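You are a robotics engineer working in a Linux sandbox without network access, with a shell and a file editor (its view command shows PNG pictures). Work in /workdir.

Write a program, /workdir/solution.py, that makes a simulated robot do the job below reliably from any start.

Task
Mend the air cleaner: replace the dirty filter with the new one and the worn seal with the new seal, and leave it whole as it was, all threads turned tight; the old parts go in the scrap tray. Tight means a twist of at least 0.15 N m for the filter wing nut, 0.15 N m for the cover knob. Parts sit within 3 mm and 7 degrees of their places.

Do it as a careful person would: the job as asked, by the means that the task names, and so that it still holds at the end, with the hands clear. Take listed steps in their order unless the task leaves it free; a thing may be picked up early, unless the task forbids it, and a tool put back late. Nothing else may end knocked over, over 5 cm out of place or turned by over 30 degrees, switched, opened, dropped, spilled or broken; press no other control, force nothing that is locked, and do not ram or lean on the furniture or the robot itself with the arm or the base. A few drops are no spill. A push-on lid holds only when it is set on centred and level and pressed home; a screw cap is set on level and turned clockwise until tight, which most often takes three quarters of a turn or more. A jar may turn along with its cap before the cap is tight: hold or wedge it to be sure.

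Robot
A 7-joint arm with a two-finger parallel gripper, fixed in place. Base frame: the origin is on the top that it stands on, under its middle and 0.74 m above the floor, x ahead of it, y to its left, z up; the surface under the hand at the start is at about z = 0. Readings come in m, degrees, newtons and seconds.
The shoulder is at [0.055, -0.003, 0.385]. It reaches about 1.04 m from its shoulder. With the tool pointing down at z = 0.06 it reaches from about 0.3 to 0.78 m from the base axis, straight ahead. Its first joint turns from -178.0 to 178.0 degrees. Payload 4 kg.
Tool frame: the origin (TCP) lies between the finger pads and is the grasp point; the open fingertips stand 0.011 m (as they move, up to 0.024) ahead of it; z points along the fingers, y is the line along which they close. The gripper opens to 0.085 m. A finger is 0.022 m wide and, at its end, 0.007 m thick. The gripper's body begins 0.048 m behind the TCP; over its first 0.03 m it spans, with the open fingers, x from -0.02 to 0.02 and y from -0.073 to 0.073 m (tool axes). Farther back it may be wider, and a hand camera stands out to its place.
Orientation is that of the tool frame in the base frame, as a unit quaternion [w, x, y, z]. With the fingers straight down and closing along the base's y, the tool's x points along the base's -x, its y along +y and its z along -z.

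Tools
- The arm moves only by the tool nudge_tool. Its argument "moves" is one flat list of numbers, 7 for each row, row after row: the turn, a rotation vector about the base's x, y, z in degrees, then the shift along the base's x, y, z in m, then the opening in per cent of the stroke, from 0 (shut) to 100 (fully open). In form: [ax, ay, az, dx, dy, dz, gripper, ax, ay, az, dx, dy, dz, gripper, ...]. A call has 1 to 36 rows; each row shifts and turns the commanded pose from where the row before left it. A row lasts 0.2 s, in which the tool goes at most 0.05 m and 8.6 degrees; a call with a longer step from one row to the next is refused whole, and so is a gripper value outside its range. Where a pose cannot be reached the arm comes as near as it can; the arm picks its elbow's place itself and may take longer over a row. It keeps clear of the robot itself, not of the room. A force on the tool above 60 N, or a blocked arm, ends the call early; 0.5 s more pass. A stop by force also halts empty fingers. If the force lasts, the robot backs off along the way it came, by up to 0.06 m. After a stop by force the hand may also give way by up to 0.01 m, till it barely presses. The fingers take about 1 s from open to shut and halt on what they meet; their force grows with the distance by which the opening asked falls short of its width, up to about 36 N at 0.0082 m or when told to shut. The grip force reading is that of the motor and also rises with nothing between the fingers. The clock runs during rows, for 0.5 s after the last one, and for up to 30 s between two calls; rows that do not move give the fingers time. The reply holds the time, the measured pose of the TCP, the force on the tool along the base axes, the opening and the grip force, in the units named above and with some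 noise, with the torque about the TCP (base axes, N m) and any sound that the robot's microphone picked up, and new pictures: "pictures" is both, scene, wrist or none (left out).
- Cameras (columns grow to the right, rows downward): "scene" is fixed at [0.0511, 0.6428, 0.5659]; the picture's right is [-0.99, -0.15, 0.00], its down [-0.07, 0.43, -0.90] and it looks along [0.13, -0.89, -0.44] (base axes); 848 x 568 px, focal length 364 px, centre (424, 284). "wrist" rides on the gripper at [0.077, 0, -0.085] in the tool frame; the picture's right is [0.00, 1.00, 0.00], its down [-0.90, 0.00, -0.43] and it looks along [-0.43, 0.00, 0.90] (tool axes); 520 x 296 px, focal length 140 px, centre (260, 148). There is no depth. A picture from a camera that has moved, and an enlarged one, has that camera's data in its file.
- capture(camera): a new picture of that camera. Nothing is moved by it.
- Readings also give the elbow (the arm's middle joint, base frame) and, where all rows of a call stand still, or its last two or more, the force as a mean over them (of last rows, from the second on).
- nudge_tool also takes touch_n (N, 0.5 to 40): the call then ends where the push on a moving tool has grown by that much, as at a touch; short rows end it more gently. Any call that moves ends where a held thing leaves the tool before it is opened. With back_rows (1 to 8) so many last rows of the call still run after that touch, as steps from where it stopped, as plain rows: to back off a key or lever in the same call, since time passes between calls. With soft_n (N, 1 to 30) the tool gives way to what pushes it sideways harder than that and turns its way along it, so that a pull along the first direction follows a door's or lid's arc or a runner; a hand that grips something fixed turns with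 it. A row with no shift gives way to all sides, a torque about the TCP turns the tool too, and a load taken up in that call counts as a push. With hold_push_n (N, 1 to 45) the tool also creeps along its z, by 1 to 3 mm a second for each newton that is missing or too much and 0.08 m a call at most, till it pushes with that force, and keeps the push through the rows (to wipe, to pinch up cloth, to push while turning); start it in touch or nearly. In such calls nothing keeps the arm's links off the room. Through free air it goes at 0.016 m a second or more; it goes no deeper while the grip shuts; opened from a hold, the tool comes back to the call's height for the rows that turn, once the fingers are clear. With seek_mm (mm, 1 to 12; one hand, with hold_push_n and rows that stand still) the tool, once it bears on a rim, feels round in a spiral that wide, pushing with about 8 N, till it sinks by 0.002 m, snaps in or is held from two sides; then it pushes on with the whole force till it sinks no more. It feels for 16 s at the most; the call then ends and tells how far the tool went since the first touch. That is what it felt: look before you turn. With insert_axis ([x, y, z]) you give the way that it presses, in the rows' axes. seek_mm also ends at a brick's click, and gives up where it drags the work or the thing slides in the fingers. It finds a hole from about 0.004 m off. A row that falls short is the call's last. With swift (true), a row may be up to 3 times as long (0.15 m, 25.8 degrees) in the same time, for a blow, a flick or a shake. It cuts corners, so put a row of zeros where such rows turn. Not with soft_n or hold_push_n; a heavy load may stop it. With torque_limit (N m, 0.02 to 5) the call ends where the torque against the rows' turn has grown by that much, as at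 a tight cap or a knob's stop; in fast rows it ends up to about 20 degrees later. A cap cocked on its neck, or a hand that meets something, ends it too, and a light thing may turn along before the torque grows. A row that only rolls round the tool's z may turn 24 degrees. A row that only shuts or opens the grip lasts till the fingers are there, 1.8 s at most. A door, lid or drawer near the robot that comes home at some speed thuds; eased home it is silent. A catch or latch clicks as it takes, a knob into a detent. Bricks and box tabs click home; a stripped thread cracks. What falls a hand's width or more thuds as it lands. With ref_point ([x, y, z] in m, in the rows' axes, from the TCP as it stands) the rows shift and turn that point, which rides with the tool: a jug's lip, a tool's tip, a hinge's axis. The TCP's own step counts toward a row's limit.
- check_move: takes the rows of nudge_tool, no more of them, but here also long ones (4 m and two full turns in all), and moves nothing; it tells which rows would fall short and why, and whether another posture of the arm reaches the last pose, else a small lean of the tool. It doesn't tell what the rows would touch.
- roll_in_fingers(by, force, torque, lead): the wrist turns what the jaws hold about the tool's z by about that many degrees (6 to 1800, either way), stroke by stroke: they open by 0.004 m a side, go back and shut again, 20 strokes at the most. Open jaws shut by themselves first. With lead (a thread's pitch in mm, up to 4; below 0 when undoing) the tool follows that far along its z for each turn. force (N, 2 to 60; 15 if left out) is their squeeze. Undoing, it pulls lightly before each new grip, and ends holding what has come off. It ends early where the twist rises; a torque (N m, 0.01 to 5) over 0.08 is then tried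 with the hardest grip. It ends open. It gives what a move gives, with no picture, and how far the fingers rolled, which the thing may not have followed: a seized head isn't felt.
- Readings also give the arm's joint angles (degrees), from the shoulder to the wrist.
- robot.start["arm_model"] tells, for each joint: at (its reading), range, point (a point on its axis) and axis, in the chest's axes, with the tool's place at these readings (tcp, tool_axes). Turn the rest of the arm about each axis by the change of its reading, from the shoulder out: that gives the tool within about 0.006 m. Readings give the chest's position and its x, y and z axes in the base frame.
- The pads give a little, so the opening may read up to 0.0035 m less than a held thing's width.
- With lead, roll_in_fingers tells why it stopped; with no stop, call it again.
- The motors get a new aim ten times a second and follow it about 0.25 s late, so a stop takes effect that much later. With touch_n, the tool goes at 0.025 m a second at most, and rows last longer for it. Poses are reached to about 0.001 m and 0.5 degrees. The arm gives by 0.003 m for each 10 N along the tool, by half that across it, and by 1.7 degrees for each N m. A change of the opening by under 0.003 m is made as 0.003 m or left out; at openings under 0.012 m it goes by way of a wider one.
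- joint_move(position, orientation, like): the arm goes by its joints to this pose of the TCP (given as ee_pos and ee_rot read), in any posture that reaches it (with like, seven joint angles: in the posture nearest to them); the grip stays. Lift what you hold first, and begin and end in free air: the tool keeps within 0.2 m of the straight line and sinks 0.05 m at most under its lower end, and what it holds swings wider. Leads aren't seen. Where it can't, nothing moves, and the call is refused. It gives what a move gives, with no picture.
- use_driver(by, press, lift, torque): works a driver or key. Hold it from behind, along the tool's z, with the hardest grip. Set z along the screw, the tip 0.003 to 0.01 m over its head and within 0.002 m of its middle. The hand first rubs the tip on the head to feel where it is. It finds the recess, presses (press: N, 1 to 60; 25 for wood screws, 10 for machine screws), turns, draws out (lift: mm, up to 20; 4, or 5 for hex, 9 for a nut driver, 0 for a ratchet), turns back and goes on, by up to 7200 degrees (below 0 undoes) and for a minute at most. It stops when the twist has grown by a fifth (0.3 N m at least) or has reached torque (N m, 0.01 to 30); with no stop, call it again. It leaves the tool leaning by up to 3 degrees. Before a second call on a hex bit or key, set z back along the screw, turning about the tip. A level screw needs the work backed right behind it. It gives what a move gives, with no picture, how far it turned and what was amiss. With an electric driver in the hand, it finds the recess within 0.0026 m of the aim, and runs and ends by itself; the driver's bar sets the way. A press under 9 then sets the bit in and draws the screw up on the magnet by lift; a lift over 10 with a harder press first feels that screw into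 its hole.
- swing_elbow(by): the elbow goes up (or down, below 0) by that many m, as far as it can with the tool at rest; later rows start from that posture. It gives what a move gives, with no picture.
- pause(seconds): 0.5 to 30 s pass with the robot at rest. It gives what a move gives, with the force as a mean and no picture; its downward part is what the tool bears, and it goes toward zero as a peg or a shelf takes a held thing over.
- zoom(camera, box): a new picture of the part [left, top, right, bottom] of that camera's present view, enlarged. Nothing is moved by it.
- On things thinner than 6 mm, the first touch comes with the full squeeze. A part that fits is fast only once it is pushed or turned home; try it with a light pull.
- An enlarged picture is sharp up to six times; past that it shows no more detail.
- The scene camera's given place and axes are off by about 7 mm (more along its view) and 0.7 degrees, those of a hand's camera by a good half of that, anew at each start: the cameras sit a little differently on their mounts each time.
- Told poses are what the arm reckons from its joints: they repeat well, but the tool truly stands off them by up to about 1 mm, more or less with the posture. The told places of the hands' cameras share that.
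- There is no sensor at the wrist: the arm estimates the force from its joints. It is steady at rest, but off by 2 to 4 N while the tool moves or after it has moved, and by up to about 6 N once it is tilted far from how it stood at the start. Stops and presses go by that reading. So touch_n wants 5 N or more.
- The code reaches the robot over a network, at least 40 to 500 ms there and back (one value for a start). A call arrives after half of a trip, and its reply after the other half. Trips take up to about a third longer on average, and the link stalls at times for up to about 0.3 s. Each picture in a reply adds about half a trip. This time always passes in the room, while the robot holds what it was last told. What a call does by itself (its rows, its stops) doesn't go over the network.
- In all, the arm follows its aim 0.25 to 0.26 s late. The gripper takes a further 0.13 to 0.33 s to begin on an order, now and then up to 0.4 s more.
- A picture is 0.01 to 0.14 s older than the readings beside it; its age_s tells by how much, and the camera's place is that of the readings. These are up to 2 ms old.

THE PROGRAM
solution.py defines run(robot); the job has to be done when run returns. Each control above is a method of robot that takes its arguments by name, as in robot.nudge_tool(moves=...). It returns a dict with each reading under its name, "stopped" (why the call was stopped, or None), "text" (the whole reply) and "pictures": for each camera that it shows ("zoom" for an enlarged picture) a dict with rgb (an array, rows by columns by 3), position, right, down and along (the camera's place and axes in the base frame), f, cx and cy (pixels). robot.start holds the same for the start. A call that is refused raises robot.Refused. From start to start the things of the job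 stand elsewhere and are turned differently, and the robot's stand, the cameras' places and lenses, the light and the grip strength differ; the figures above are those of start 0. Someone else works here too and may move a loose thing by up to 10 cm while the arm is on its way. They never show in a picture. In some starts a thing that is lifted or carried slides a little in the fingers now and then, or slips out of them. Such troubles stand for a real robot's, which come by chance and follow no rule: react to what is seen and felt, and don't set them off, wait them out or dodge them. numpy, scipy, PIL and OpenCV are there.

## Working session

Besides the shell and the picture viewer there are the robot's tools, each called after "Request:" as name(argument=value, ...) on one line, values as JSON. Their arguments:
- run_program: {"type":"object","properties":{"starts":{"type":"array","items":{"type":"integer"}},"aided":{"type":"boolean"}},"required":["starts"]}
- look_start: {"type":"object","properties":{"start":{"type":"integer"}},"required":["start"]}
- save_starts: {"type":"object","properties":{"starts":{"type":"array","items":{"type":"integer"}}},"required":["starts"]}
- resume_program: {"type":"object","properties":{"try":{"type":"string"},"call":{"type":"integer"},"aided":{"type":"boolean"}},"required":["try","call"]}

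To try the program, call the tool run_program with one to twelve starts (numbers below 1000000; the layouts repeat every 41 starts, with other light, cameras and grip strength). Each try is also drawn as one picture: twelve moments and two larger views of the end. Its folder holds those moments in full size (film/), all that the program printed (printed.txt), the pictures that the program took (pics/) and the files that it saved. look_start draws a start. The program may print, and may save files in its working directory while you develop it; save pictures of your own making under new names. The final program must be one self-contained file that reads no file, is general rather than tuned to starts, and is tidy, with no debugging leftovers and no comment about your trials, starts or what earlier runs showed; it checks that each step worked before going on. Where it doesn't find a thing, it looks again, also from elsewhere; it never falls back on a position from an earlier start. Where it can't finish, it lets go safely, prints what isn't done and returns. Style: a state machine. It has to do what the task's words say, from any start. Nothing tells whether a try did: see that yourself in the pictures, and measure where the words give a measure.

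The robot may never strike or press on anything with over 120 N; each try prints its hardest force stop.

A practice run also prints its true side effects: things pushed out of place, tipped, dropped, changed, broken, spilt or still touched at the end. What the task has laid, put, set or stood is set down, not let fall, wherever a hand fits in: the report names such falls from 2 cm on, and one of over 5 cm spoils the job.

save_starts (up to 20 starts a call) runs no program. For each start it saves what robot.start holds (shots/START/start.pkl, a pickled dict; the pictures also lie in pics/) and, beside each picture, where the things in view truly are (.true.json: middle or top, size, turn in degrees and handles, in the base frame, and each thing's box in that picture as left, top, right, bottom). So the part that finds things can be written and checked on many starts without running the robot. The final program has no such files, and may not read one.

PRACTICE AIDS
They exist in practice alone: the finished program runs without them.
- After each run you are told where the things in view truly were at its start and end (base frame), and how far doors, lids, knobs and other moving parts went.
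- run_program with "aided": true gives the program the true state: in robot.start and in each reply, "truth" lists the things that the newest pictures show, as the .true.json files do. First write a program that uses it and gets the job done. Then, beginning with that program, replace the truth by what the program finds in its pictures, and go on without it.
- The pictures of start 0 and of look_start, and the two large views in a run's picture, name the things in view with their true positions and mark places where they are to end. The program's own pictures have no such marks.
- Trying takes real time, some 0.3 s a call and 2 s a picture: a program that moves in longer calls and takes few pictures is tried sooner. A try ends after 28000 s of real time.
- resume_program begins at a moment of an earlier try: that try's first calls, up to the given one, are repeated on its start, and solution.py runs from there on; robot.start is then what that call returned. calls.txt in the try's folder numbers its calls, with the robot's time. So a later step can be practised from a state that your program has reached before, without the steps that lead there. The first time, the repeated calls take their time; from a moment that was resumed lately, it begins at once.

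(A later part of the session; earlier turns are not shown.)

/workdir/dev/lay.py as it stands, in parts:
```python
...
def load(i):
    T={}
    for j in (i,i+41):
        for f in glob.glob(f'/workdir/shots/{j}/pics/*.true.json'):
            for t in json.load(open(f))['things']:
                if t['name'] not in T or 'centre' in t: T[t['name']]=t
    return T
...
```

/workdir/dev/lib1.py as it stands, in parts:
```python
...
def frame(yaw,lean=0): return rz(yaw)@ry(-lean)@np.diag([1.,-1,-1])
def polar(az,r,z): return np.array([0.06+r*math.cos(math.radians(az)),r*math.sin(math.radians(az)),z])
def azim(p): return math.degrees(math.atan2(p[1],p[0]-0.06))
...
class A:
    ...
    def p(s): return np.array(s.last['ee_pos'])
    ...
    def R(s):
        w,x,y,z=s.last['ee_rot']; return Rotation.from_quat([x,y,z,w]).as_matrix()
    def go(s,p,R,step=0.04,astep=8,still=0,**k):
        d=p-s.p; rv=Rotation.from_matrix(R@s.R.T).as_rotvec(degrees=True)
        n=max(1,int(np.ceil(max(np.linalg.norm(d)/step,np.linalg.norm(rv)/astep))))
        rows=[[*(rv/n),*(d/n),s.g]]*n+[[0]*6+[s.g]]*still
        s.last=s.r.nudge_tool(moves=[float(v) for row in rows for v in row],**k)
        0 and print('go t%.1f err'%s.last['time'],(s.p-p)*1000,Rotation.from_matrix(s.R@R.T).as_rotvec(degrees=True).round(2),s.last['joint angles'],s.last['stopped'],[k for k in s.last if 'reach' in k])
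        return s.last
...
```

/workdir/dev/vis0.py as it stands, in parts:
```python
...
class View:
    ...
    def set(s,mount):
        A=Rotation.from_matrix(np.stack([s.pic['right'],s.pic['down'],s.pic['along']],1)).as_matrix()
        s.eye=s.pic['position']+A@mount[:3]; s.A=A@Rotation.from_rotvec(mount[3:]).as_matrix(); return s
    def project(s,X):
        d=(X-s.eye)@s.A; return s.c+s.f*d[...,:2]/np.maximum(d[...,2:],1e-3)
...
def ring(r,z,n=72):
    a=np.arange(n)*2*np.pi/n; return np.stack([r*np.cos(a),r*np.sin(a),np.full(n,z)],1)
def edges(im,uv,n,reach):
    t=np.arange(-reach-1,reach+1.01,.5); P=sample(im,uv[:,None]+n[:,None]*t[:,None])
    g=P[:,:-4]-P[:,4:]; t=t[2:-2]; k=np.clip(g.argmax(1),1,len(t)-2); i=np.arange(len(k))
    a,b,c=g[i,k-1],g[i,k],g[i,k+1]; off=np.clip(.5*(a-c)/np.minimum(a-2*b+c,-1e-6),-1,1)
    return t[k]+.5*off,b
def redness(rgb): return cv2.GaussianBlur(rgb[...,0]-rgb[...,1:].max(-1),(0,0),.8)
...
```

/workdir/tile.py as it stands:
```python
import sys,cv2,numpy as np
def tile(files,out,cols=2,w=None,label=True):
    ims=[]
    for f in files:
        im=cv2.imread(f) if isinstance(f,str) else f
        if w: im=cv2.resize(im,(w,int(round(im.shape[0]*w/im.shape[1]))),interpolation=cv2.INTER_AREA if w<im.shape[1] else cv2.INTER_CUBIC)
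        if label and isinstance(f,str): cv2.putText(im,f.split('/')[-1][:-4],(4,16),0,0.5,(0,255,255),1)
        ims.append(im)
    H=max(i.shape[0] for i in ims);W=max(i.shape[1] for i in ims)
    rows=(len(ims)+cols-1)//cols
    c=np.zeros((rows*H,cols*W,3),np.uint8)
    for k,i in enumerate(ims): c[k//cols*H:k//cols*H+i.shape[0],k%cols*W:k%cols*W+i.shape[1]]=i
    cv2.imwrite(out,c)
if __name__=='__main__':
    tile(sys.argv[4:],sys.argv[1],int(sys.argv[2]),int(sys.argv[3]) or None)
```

```bash
cd /workdir && cat dev/lib1.py - > solution.py <<'E'
def run(robot):
    a=A(robot); p=a.p; p[2]=0.42; a.go(p,a.R)
    az=azim(p); n=16; rows=[]
    yaw=math.degrees(math.atan2(a.R[1,0],a.R[0,0])); rel=(yaw-az+180)%360-180
    a.go(p,frame(az+rel/2)); a.go(p,frame(az)); print(a.last['joint angles'])
    a.go(polar(70,.42,.42),frame(70)); a.last=robot.swing_elbow(by=0.3); print(a.last['joint angles'])
    for r,z,lean in ((0.42,0.42,15),(0.42,0.3,0),(0.6,0.42,25),(0.6,0.15,0)):
      for sg in (1,-1):
        rows=[]; pp=a.p; RR=a.R
        way=[(polar(70,0.42+(r-.42)*k/4,0.42+(z-.42)*k/4),frame(70,lean*k/4)) for k in range(1,5)]+[(polar(70+sg*k*4,r,z),frame(70+sg*k*4,lean)) for k in range(1,16)]
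        for q,Q in way:
            rows+=[*Rotation.from_matrix(Q@RR.T).as_rotvec(degrees=True),*(q-pp),100]; pp=q; RR=Q
        rep=robot.check_move(moves=[float(v) for v in rows])
        print(r,z,lean,sg,[str(v)[:100] for k,v in rep.items() if k not in('text','time','stopped','pictures','truth')])
    a.go(polar(70,.6,.5),frame(70+100,-60)); robot.capture(camera='wrist')
    a.go(polar(70,.6,.5),frame(70+100,80)); robot.capture(camera='wrist')
E
cat > dev/cal1.py <<'E'
import sys,pickle,glob; sys.path.insert(0,'dev')
from vis0 import *
from tile import tile
def model(d): return np.vstack([ring(d[0],d[1]),ring(d[2],d[3]),ring(d[0]-.004,d[1]+.004)])
def calib(pics,c,d,free=False,x0=None):
    views=[View(z) for z in pics]; F=[redness(v.rgb) for v in views]
    x=np.r_[np.zeros(6),c[:2],d]
    for reach in (25,12,4,3):
        obs=[]
        for v,f in zip(views,F):
            v.set(x[:6]); uv=v.project(model(x[8:])+[x[6],x[7],0]); h=cv2.convexHull(uv.astype(np.float32),returnPoints=False)[:,0]
            nxt=h//72*72+(h+1)%72; prv=h//72*72+(h-1)%72; t=uv[nxt]-uv[prv]; n=np.stack([t[:,1],-t[:,0]],1); n/=np.linalg.norm(n,axis=1)[:,None]
            n*=np.sign(((uv[h]-uv.mean(0))*n).sum(1))[:,None]
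            o,s=edges(f,uv[h],n,reach); ok=s>8
            obs.append((h[ok],(uv[h]+n*o[:,None])[ok],n[ok],np.linalg.norm(v.eye-[x[6],x[7],.09])/v.f))
        def res(y,prior=True):
            y=np.r_[y,x[len(y):]]
            r=[((v.set(y[:6]).project(model(y[8:])[h]+[y[6],y[7],0])-e)*n).sum(1)*m/.001 for v,(h,e,n,m) in zip(views,obs)]
            return np.concatenate(r+([y[:3]/.003,y[3:6]/.005] if prior else []))
        k=len(x) if free else 8
        sol=least_squares(res,x[:k],loss='cauchy',f_scale=max(.5,reach/8),x_scale=.001); x[:k]=sol.x
    r=res(x,False); return x,np.median(abs(r)),views,obs
if __name__=='__main__':
    D=[]
    for f in sorted(glob.glob('runs/019*/data.pkl')):
        data=pickle.load(open(f,'rb')); P=[z for _,_,z in data['cal']]
        x,r,views,obs=calib(P,data['c'],np.array([.046,.109,.0496,.031]),True); D.append(x[8:])
        print(f[5:16],'t',(x[:3]*1e3).round(1),'r',np.degrees(x[3:6]).round(2),'c',((x[6:8]-data['c'][:2])*1e3).round(2),'dims',(x[8:]*1e3).round(2),round(r,2))
    d=np.mean(D,0); print(d)
    for f in sorted(glob.glob('runs/019*/data.pkl')):
        data=pickle.load(open(f,'rb')); P=[z for _,_,z in data['cal']]
        for S in (range(11),(0,2,6,8),(0,2,6,7,8),(0,2,5,8,10)):
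            x,r,views,obs=calib([P[i] for i in S],data['c'],d)
            print(f[5:16],'t',(x[:3]*1e3).round(1),'r',np.degrees(x[3:6]).round(2),'c',((x[6:8]-data['c'][:2])*1e3).round(2),round(r,2),S,x[:6].round(5).tolist() if len(S)>9 and 'start2/' in f else '')
E
python3 dev/cal1.py
```

```text
019_start17 t [-3.8 -3.5 -2. ] r [-0.24  0.52  0.15] c [1.43 0.7 ] dims [ 46.04 109.91  49.71  32.39] 0.14
019_start2/ t [4.8 5.4 9.8] r [-0.11  0.05  0.45] c [-0.1  -1.24] dims [ 46.01 110.    49.56  30.87] 0.12
019_start28 t [1.7 1.6 0. ] r [-0.15  0.02  0.03] c [-1.4   0.44] dims [ 46.03 109.97  49.71  31.67] 0.11
019_start3/ t [ 1.9 -2.5 -0.9] r [0.36 0.18 0.62] c [ 1.64 -0.06] dims [ 45.97 110.26  49.68  32.25] 0.13
019_start31 t [ 0.5 -1.3  4.6] r [-0.63  0.    0.13] c [-0.6   1.06] dims [ 45.97 110.54  49.65  32.79] 0.14
[0.046  0.1101 0.0497 0.032 ]
019_start17 t [-3.8 -3.4 -2.2] r [-0.24  0.52  0.15] c [1.42 0.71] 0.14 range(0, 11) 
019_start17 t [-4.1 -3.1 -2. ] r [-0.18  0.58  0.14] c [1.52 0.66] 0.09 (0, 2, 6, 8) 
019_start17 t [-4.1 -3.2 -2. ] r [-0.2   0.58  0.17] c [1.48 0.66] 0.09 (0, 2, 6, 7, 8) 
019_start17 t [-4.  -3.3 -2.1] r [-0.21  0.56  0.23] c [1.45 0.65] 0.14 (0, 2, 5, 8, 10) 
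019_start2/ t [4.8 5.5 9.7] r [-0.09  0.05  0.45] c [-0.1  -1.24] 0.12 range(0, 11) [0.00484, 0.00554, 0.00975, -0.00152, 0.00081, 0.00785]
019_start2/ t [4.9 5.7 9.7] r [-0.03  0.05  0.46] c [-0.04 -1.25] 0.1 (0, 2, 6, 8) 
019_start2/ t [4.8 5.6 9.7] r [-0.05  0.07  0.53] c [-0.09 -1.3 ] 0.1 (0, 2, 6, 7, 8) 
019_start2/ t [4.7 5.4 9.7] r [-0.12  0.07  0.41] c [-0.04 -1.14] 0.1 (0, 2, 5, 8, 10) 
019_start28 t [ 1.7  1.6 -0.1] r [-0.16  0.02  0.03] c [-1.41  0.44] 0.11 range(0, 11) 
019_start28 t [ 1.9  1.3 -0.3] r [-0.21  0.    0.02] c [-1.3   0.38] 0.08 (0, 2, 6, 8) 
019_start28 t [ 1.8  1.3 -0.2] r [-0.21  0.01  0.05] c [-1.31  0.35] 0.1 (0, 2, 6, 7, 8) 
019_start28 t [ 1.7  1.3 -0.1] r [-0.23  0.02  0.02] c [-1.47  0.52] 0.09 (0, 2, 5, 8, 10) 
019_start3/ t [ 1.9 -2.6 -0.8] r [0.36 0.18 0.62] c [ 1.63 -0.06] 0.12 range(0, 11) 
019_start3/ t [ 2.1 -2.7 -0.8] r [0.31 0.12 0.55] c [ 1.53 -0.13] 0.08 (0, 2, 6, 8) 
019_start3/ t [ 2.1 -2.7 -0.8] r [0.3  0.12 0.58] c [ 1.56 -0.14] 0.08 (0, 2, 6, 7, 8) 
019_start3/ t [ 2.2 -2.5 -0.9] r [0.34 0.12 0.49] c [ 1.61 -0.05] 0.08 (0, 2, 5, 8, 10) 
019_start31 t [ 0.5 -1.4  4.9] r [-0.62  0.    0.13] c [-0.6   1.08] 0.13 range(0, 11) 
019_start31 t [ 0.6 -1.3  5. ] r [-0.58  0.02  0.02] c [-0.67  1.08] 0.1 (0, 2, 6, 8) 
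019_start31 t [ 0.5 -1.3  5. ] r [-0.58  0.04  0.08] c [-0.6   1.08] 0.1 (0, 2, 6, 7, 8) 
019_start31 t [ 0.8 -1.3  5. ] r [-0.58 -0.02  0.05] c [-0.63  1.08] 0.11 (0, 2, 5, 8, 10) 
```

Request:
run_program(starts=[8], aided=true)

```text
start 8: the program ran to its end; ended at 16 s after 17 calls; force stops 0; side effects: none; picture: runs/020_start8/film.png
truly, at the start (base frame, m): air cleaner base middle [0.238, 0.59, 0.069], turned -81.0 degrees; new seal middle [0.287, 0.262, 0.005], turned -171.0 degrees; new filter middle [0.101, 0.433, 0.024], turned -140.0 degrees; air cleaner cover middle [0.238, 0.59, 0.079], turned -81.0 degrees; cover knob middle [0.238, 0.59, 0.139], turned -81.0 degrees; scrap tray top [0.516, 0.629, 0.004], turned -135.0 degrees; air cleaner leaflet middle [0.484, 0.207, 0.133], turned -134.0 degrees
truly, at the end (base frame, m): air cleaner base middle [0.238, 0.59, 0.069], turned -81.0 degrees; new seal middle [0.287, 0.262, 0.005], turned -171.0 degrees; new filter middle [0.101, 0.433, 0.024], turned -140.0 degrees; air cleaner cover middle [0.238, 0.59, 0.079], turned -81.0 degrees; cover knob middle [0.238, 0.59, 0.139], turned -81.0 degrees; scrap tray top [0.516, 0.629, 0.004], turned -135.0 degrees
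[75.3, 15.4, -6.6, 86.1, 1.6, 78.8, -1.6]
[67.9, 15.3, -2.8, 86.0, 0.7, 78.6, -0.4]
0.42 0.42 15 1 ['']
0.42 0.42 15 -1 ['']
0.42 0.3 0 1 ['']
0.42 0.3 0 -1 ['']
0.6 0.42 25 1 ['']
0.6 0.42 25 -1 ['']
0.6 0.15 0 1 ['']
0.6 0.15 0 -1 ['']
```

```bash
cd /workdir && cat >> dev/vis0.py <<'E'
import json
def loadpic(f):
    j=json.load(open(f[:-4]+'.json')); return j
E
cat runs/013_start2/pics/197_zoom.json; echo; cat runs/013_start2/pics/193_wrist.json; python3 tile.py view/a.jpg 2 830 runs/013_start2/pics/{197,203,249,179}_zoom.png runs/007_start2/pics/0{29,33}_zoom.png
```

```text
{"position": [0.5212, -0.2352, 0.3121], "right": [-0.4555, -0.8902, 0.0038], "down": [-0.8879, 0.4539, -0.0749], "along": [0.065, -0.0375, -0.9972], "f": 642.2, "cx": 262.3, "cy": 46.8, "age_s": 0.047}
{"position": [0.3876, -0.0777, 0.2849], "right": [-0.7102, -0.7039, -0.0031], "down": [-0.6376, 0.6415, 0.4264], "along": [-0.2982, 0.3049, -0.9045], "f": 139.6, "cx": 260.0, "cy": 148.0, "age_s": 0.029}
```

View /workdir/view/a.jpg

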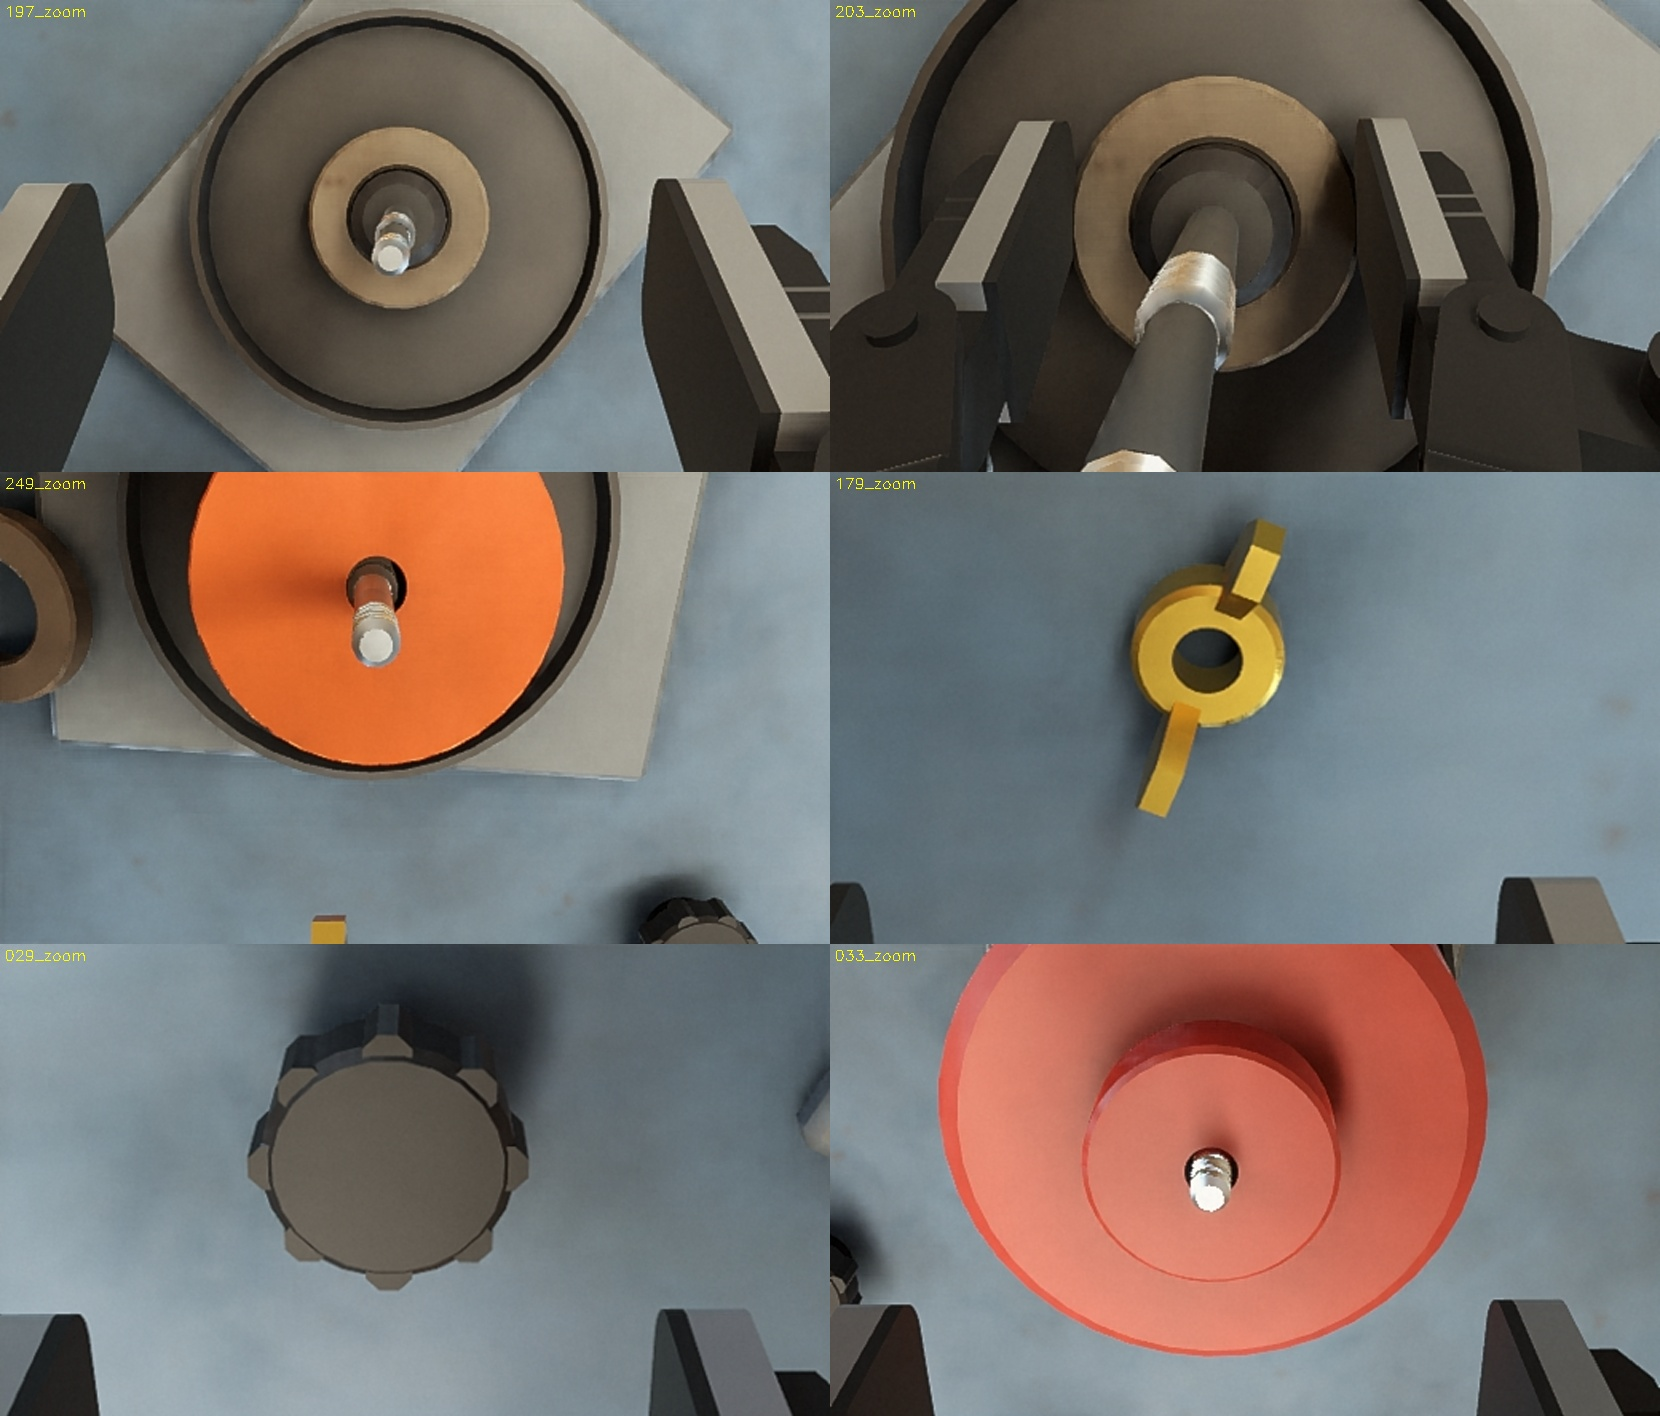

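```bash
cd /workdir && cat > dev/chroma.py <<'E'
import sys,pickle,glob; sys.path.insert(0,'dev')
from vis0 import *
from tile import tile
ims=[]
for f in sorted(glob.glob('runs/01[69]*/data.pkl')):
    data=pickle.load(open(f,'rb'))
    for pic in (data['survey'][1]['wrist'],data['survey'][2]['scene']):
        L=np.log(cv2.GaussianBlur(pic['rgb'].astype(np.float32),(0,0),1)+8); b=L[...,2]-L[...,0]
        im=cv2.applyColorMap(np.clip((b+.3)/.9*255,0,255).astype(np.uint8),cv2.COLORMAP_TURBO)
        im=cv2.resize(im,(280,170),interpolation=cv2.INTER_AREA); cv2.putText(im,f[14:16],(2,14),0,.5,(255,255,255)); ims.append(im)
tile(ims,'view/a.jpg',6)
E
python3 dev/chroma.py
```

```text
(no output)
```

View /workdir/view/a.jpg

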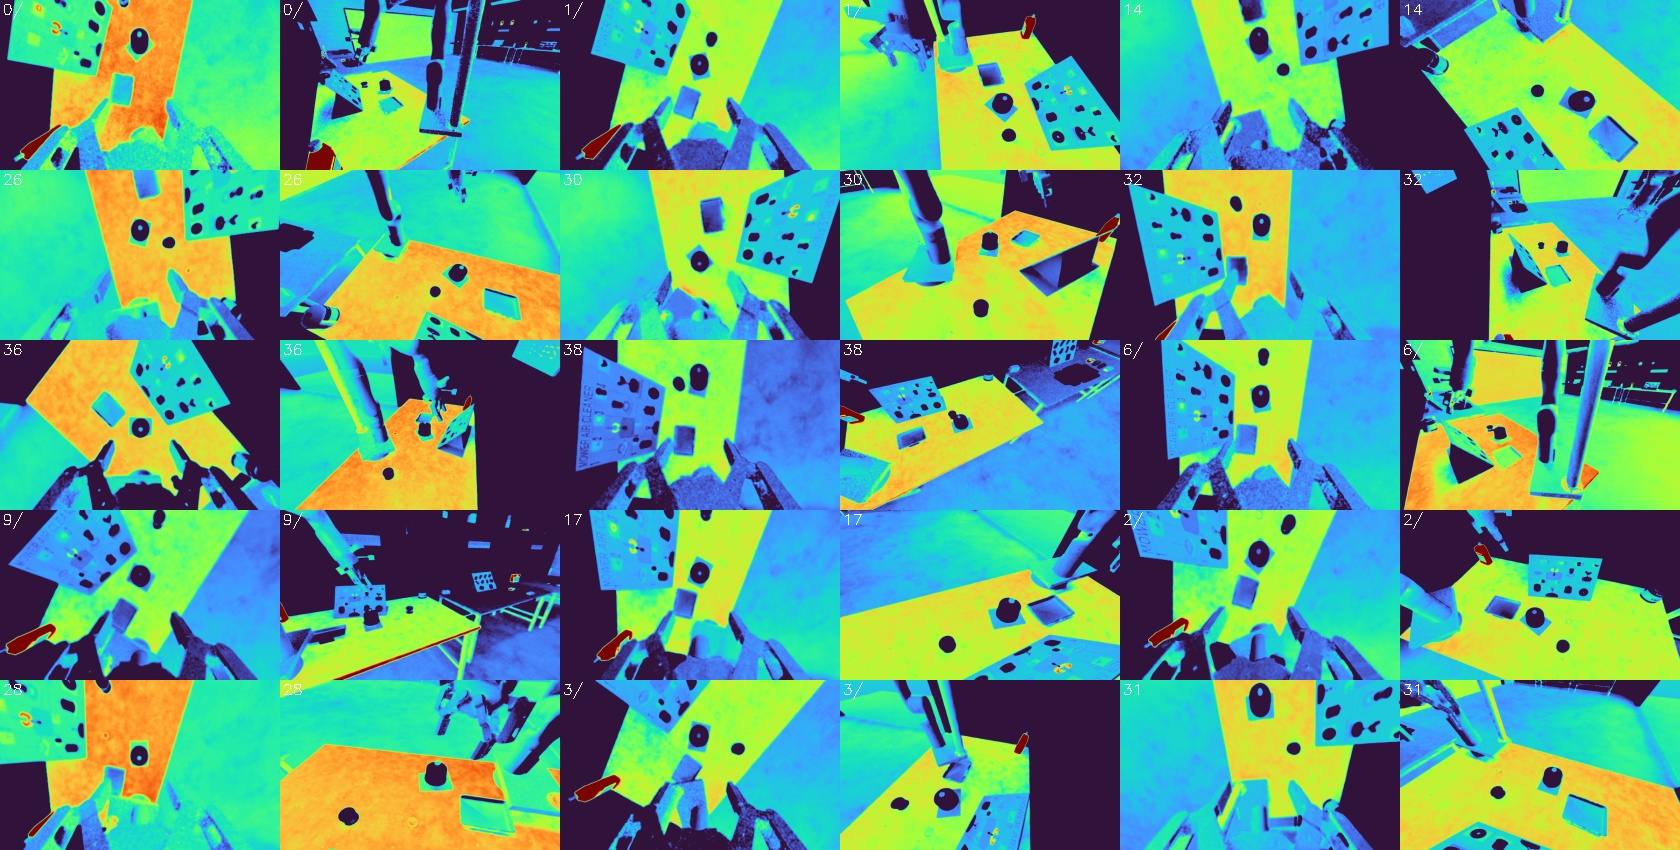

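```bash
cd /workdir && cat > src/a_base.py <<'E'
"""Service the air cleaner: swap its filter and seal, then close it up tight.

Lengths are in metres, angles in degrees, poses in the robot's base frame.  A part's own frame has
its origin in the middle of its underside and z along its bore.
"""
import itertools
import math
from dataclasses import dataclass, field

import cv2
import numpy as np
from scipy import ndimage
from scipy.optimize import least_squares
from scipy.spatial.transform import Rotation

UP = np.array([0.0, 0.0, 1.0])


class Setback(Exception):
    """A step did not work out; the state machine may try it again."""


# ---------------------------------------------------------------------------------------------
# Geometry
# ---------------------------------------------------------------------------------------------

def rot_z(angle):
    c, s = math.cos(math.radians(angle)), math.sin(math.radians(angle))
    return np.array([[c, -s, 0], [s, c, 0], [0, 0, 1]])


def rot_y(angle):
    c, s = math.cos(math.radians(angle)), math.sin(math.radians(angle))
    return np.array([[c, 0, s], [0, 1, 0], [-s, 0, c]])


def wrap(angle, period=360):
    return (angle + period / 2) % period - period / 2


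def at_height(point, z):
    return np.array([point[0], point[1], z])


def apart(a, b):
    """Horizontal distance."""
    return math.hypot(a[0] - b[0], a[1] - b[1])


def circle(radius, z, count=64):
    angle = np.arange(count) * 2 * np.pi / count
    return np.stack([radius * np.cos(angle), radius * np.sin(angle), np.full(count, z)], 1)


def lathe(*profile):
    """Corner points of a convex solid of revolution with these (radius, z) rings."""
    return np.vstack([circle(radius, z) for radius, z in profile])


def box(xs, ys, zs):
    return np.array(list(itertools.product(xs, ys, zs)), float)


@dataclass
class Pose:
    p: np.ndarray
    R: np.ndarray = field(default_factory=lambda: np.eye(3))

    def __matmul__(self, other):
        return Pose(self.p + self.R @ other.p, self.R @ other.R)

    def inverse(self):
        return Pose(-self.R.T @ self.p, self.R.T)

    def apply(self, points):
        return points @ self.R.T + self.p

    def moved(self, shift):
        return Pose(self.p + shift, self.R)

    @property
    def yaw(self):
        """Heading of the x axis, read off the y axis so that it holds at any lean."""
        side = np.cross(UP, self.R[:, 0]) @ self.R[:, 1]
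        y = self.R[:, 1] * (1 if side >= 0 else -1)
        return math.degrees(math.atan2(-y[0], y[1]))


# ---------------------------------------------------------------------------------------------
# The robot's build
# ---------------------------------------------------------------------------------------------

SHOULDER = np.array([0.06, 0.0, 0.385])
UPPER_ARM, FOREARM, WRIST_TO_TCP = 0.4208, 0.3143, 0.3095
STROKE = 0.085
PAD_HALF_WIDTH, PAD_LENGTH = 0.011, 0.0375
CAMERA_IN_TOOL = Pose(np.array([0.077, 0.0, -0.085]),
                      np.array([[0, -0.903, -0.43], [1, 0, 0], [0, -0.43, 0.903]]))


def tool_axes(yaw, lean=0.0):
    """Fingers down with the camera towards `yaw`; a lean swings them that way, the camera up."""
    return rot_z(yaw) @ rot_y(-lean) @ np.diag([1.0, -1.0, -1.0])


def lean_of(pose):
    return math.degrees(math.atan2(pose.R[2, 0], -pose.R[2, 2]))


def bearing(point):
    return math.degrees(math.atan2(point[1] - SHOULDER[1], point[0] - SHOULDER[0]))


def polar(angle, radius, z):
    return at_height(SHOULDER, z) + rot_z(angle)[:, 0] * radius


def fingertip(width):
    """How far the fingertips stand ahead of the TCP at this opening."""
    return math.sqrt(0.0575 ** 2 - (0.037 - (STROKE - width) / 2) ** 2) - 0.033


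def finger_boxes(width):
    """The fingers and the front of the gripper as (xs, ys, zs) ranges in the tool frame."""
    half, tip = width / 2, fingertip(width)
    boxes = [((-0.02, 0.02), (-0.05, 0.05), (-0.07, -0.048)),
             ((-0.036, 0.036), (-0.045, 0.045), (-0.11, -0.075))]
    for side in (1, -1):
        boxes += [((-0.011, 0.011), (side * half, side * (half + 0.008)), (tip - PAD_LENGTH, tip)),
                  ((-0.014, 0.014), (side * half, side * (half + 0.02)), (tip - 0.05, tip - 0.02)),
                  ((-0.02, 0.02), (side * (half - 0.005), side * (half + 0.03)), (-0.07, tip - 0.042)),
                  ((-0.02, 0.02), (side * 0.03, side * 0.073), (-0.095, -0.05))]
    return boxes


WRIST_BOXES = [((0.04, 0.10), (-0.02, 0.02), (-0.125, -0.085)),
               ((-0.055, -0.035), (-0.02, 0.02), (-0.125, -0.087)),
               ((0.0, 0.08), (-0.046, 0.046), (-0.175, -0.145)),
               ((-0.042, 0.042), (-0.042, 0.042), (-0.35, -0.11))]
E
cat > dev/vis1.py <<'E'
import sys,json,cv2,numpy as np
sys.path.insert(0,'/workdir')
from tile import tile
np.set_printoptions(precision=4,suppress=True,linewidth=200)
def loadpic(f):
    j=json.load(open(f[:-4]+'.json')); j={k:(np.array(v) if isinstance(v,list) else v) for k,v in j.items()}; j['rgb']=cv2.imread(f)[...,::-1].copy(); return j
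def draw(pic,uvs,scale=2,cols=((0,255,0),(255,255,0),(255,0,255),(0,255,255)),text=None,rad=12):
    im=cv2.resize(pic['rgb'][...,::-1],None,fx=scale,fy=scale,interpolation=cv2.INTER_CUBIC)
    for k,uv in enumerate(uvs):
        for u in np.reshape(uv,(-1,2)): cv2.circle(im,tuple(int(x) for x in np.clip((u*scale-.5)*16,-1e6,1e6)),rad,cols[k%len(cols)],-1,cv2.LINE_AA,4)
    if text: cv2.putText(im,text,(3,14),0,.45,(0,255,255),1,cv2.LINE_AA)
    return im
M2=np.array([0.00484, 0.00554, 0.00975, -0.00152, 0.00081, 0.00785])
E
cat > dev/meas.py <<'E'
import sys; sys.path.insert(0,'dev')
from vis1 import *
from vis0 import View,ring
def back(v,uv,z):
    d=v.A@np.r_[(np.array(uv)-v.c)/v.f,1]; return v.eye+d*(z-v.eye[2])/d[2]
def rect(f,z,c,half,yaw=0,n=560,step=.005):
    v=View(loadpic(f),M2); g=(np.arange(n)+.5-n/2)*2*half/n; X,Y=np.meshgrid(g,-g); a=np.radians(yaw)
    P=np.stack([c[0]+X*np.cos(a)-Y*np.sin(a),c[1]+X*np.sin(a)+Y*np.cos(a),X*0+z],-1); uv=(v.project(P)-.5).astype(np.float32)
    im=cv2.remap(v.pic['rgb'][...,::-1].copy(),uv[...,0],uv[...,1],cv2.INTER_CUBIC)
    for r in np.arange(step,half,step):
        for t in np.arange(0,360,15): cv2.circle(im,(int(n/2+r/half*n/2*np.cos(np.radians(t))),int(n/2+r/half*n/2*np.sin(np.radians(t)))),1,(0,255,0) if round(r/step)%2 else (255,0,255),-1)
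    return im
if __name__=='__main__':
    s=520/830
    P='runs/013_start2/pics/%s_zoom.png'; Q='runs/007_start2/pics/%s_zoom.png'
    v=View(loadpic(P%197),M2); print('tip',back(v,np.array([390,258])*s,.137),'seal',back(v,np.array([400,217])*s,.04))
    for z in (.03,.036,.04):
        c=back(v,np.array([400,217])*s,.04)
        print(z,[round(np.linalg.norm(back(v,np.array(p)*s,z)[:2]-c[:2])*1e3,1) for p in ((190,217),(198,217),(210,217),(590,217),(599,217),(607,217),(400,8),(400,16),(400,25),(400,409),(400,420),(400,428),(310,217),(490,217),(347,217),(452,217))])
    v=View(loadpic(P%179),M2); o=np.array([830,472]); c=back(v,(np.array([1208,660])-o)*s,.008); print('nut',c)
    t=back(v,(np.array([1152,812])-o)*s,.017); t2=back(v,(np.array([1270,550])-o)*s,.017); print(t,t2,(t+t2)/2,np.linalg.norm(t-t2)); yaw=np.degrees(np.arctan2(*(t-t2)[1::-1]))
    ims=[rect(P%179,z,(t+t2)/2,.028,yaw) for z in (0,.008,.017)]
    v=View(loadpic(Q%'029'),M2); c=back(v,(np.array([388,1166-944]))*s,.023); print('knob',c)
    ims+=[rect(Q%'029',.023,c,.021)]
    v=View(loadpic(Q%'033'),M2); c=back(v,(np.array([1211-830,1170-944]))*s,.128); print('boss',c,back(v,(np.array([1210-830,1198-944]))*s,.137))
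    ims+=[rect(Q%'033',z,c,.056) for z in (.128,.114)]
    tile(ims,'view/a.jpg',3)
E
python3 dev/meas.py
```

```text
tip [ 0.5013 -0.226   0.137 ] seal [ 0.5014 -0.2263  0.04  ]
0.03 [np.float64(55.4), np.float64(53.3), np.float64(50.1), np.float64(49.9), np.float64(52.3), np.float64(54.4), np.float64(54.8), np.float64(52.7), np.float64(50.2), np.float64(50.2), np.float64(53.0), np.float64(55.0), np.float64(23.8), np.float64(23.6), np.float64(14.1), np.float64(13.6)]
0.036 [np.float64(54.1), np.float64(52.0), np.float64(48.9), np.float64(48.9), np.float64(51.2), np.float64(53.3), np.float64(54.0), np.float64(51.9), np.float64(49.5), np.float64(48.7), np.float64(51.4), np.float64(53.4), np.float64(23.2), np.float64(23.1), np.float64(13.7), np.float64(13.3)]
0.04 [np.float64(53.2), np.float64(51.2), np.float64(48.2), np.float64(48.2), np.float64(50.5), np.float64(52.5), np.float64(53.4), np.float64(51.3), np.float64(49.0), np.float64(47.7), np.float64(50.4), np.float64(52.3), np.float64(22.8), np.float64(22.8), np.float64(13.4), np.float64(13.2)]
nut [ 0.3696 -0.2706  0.008 ]
[ 0.3583 -0.257   0.017 ] [ 0.3813 -0.285   0.017 ] [ 0.3698 -0.271   0.017 ] 0.03619650868082741
knob [ 0.4408 -0.3601  0.023 ]
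boss [ 0.5016 -0.2258  0.128 ] [ 0.5018 -0.2262  0.137 ]
```

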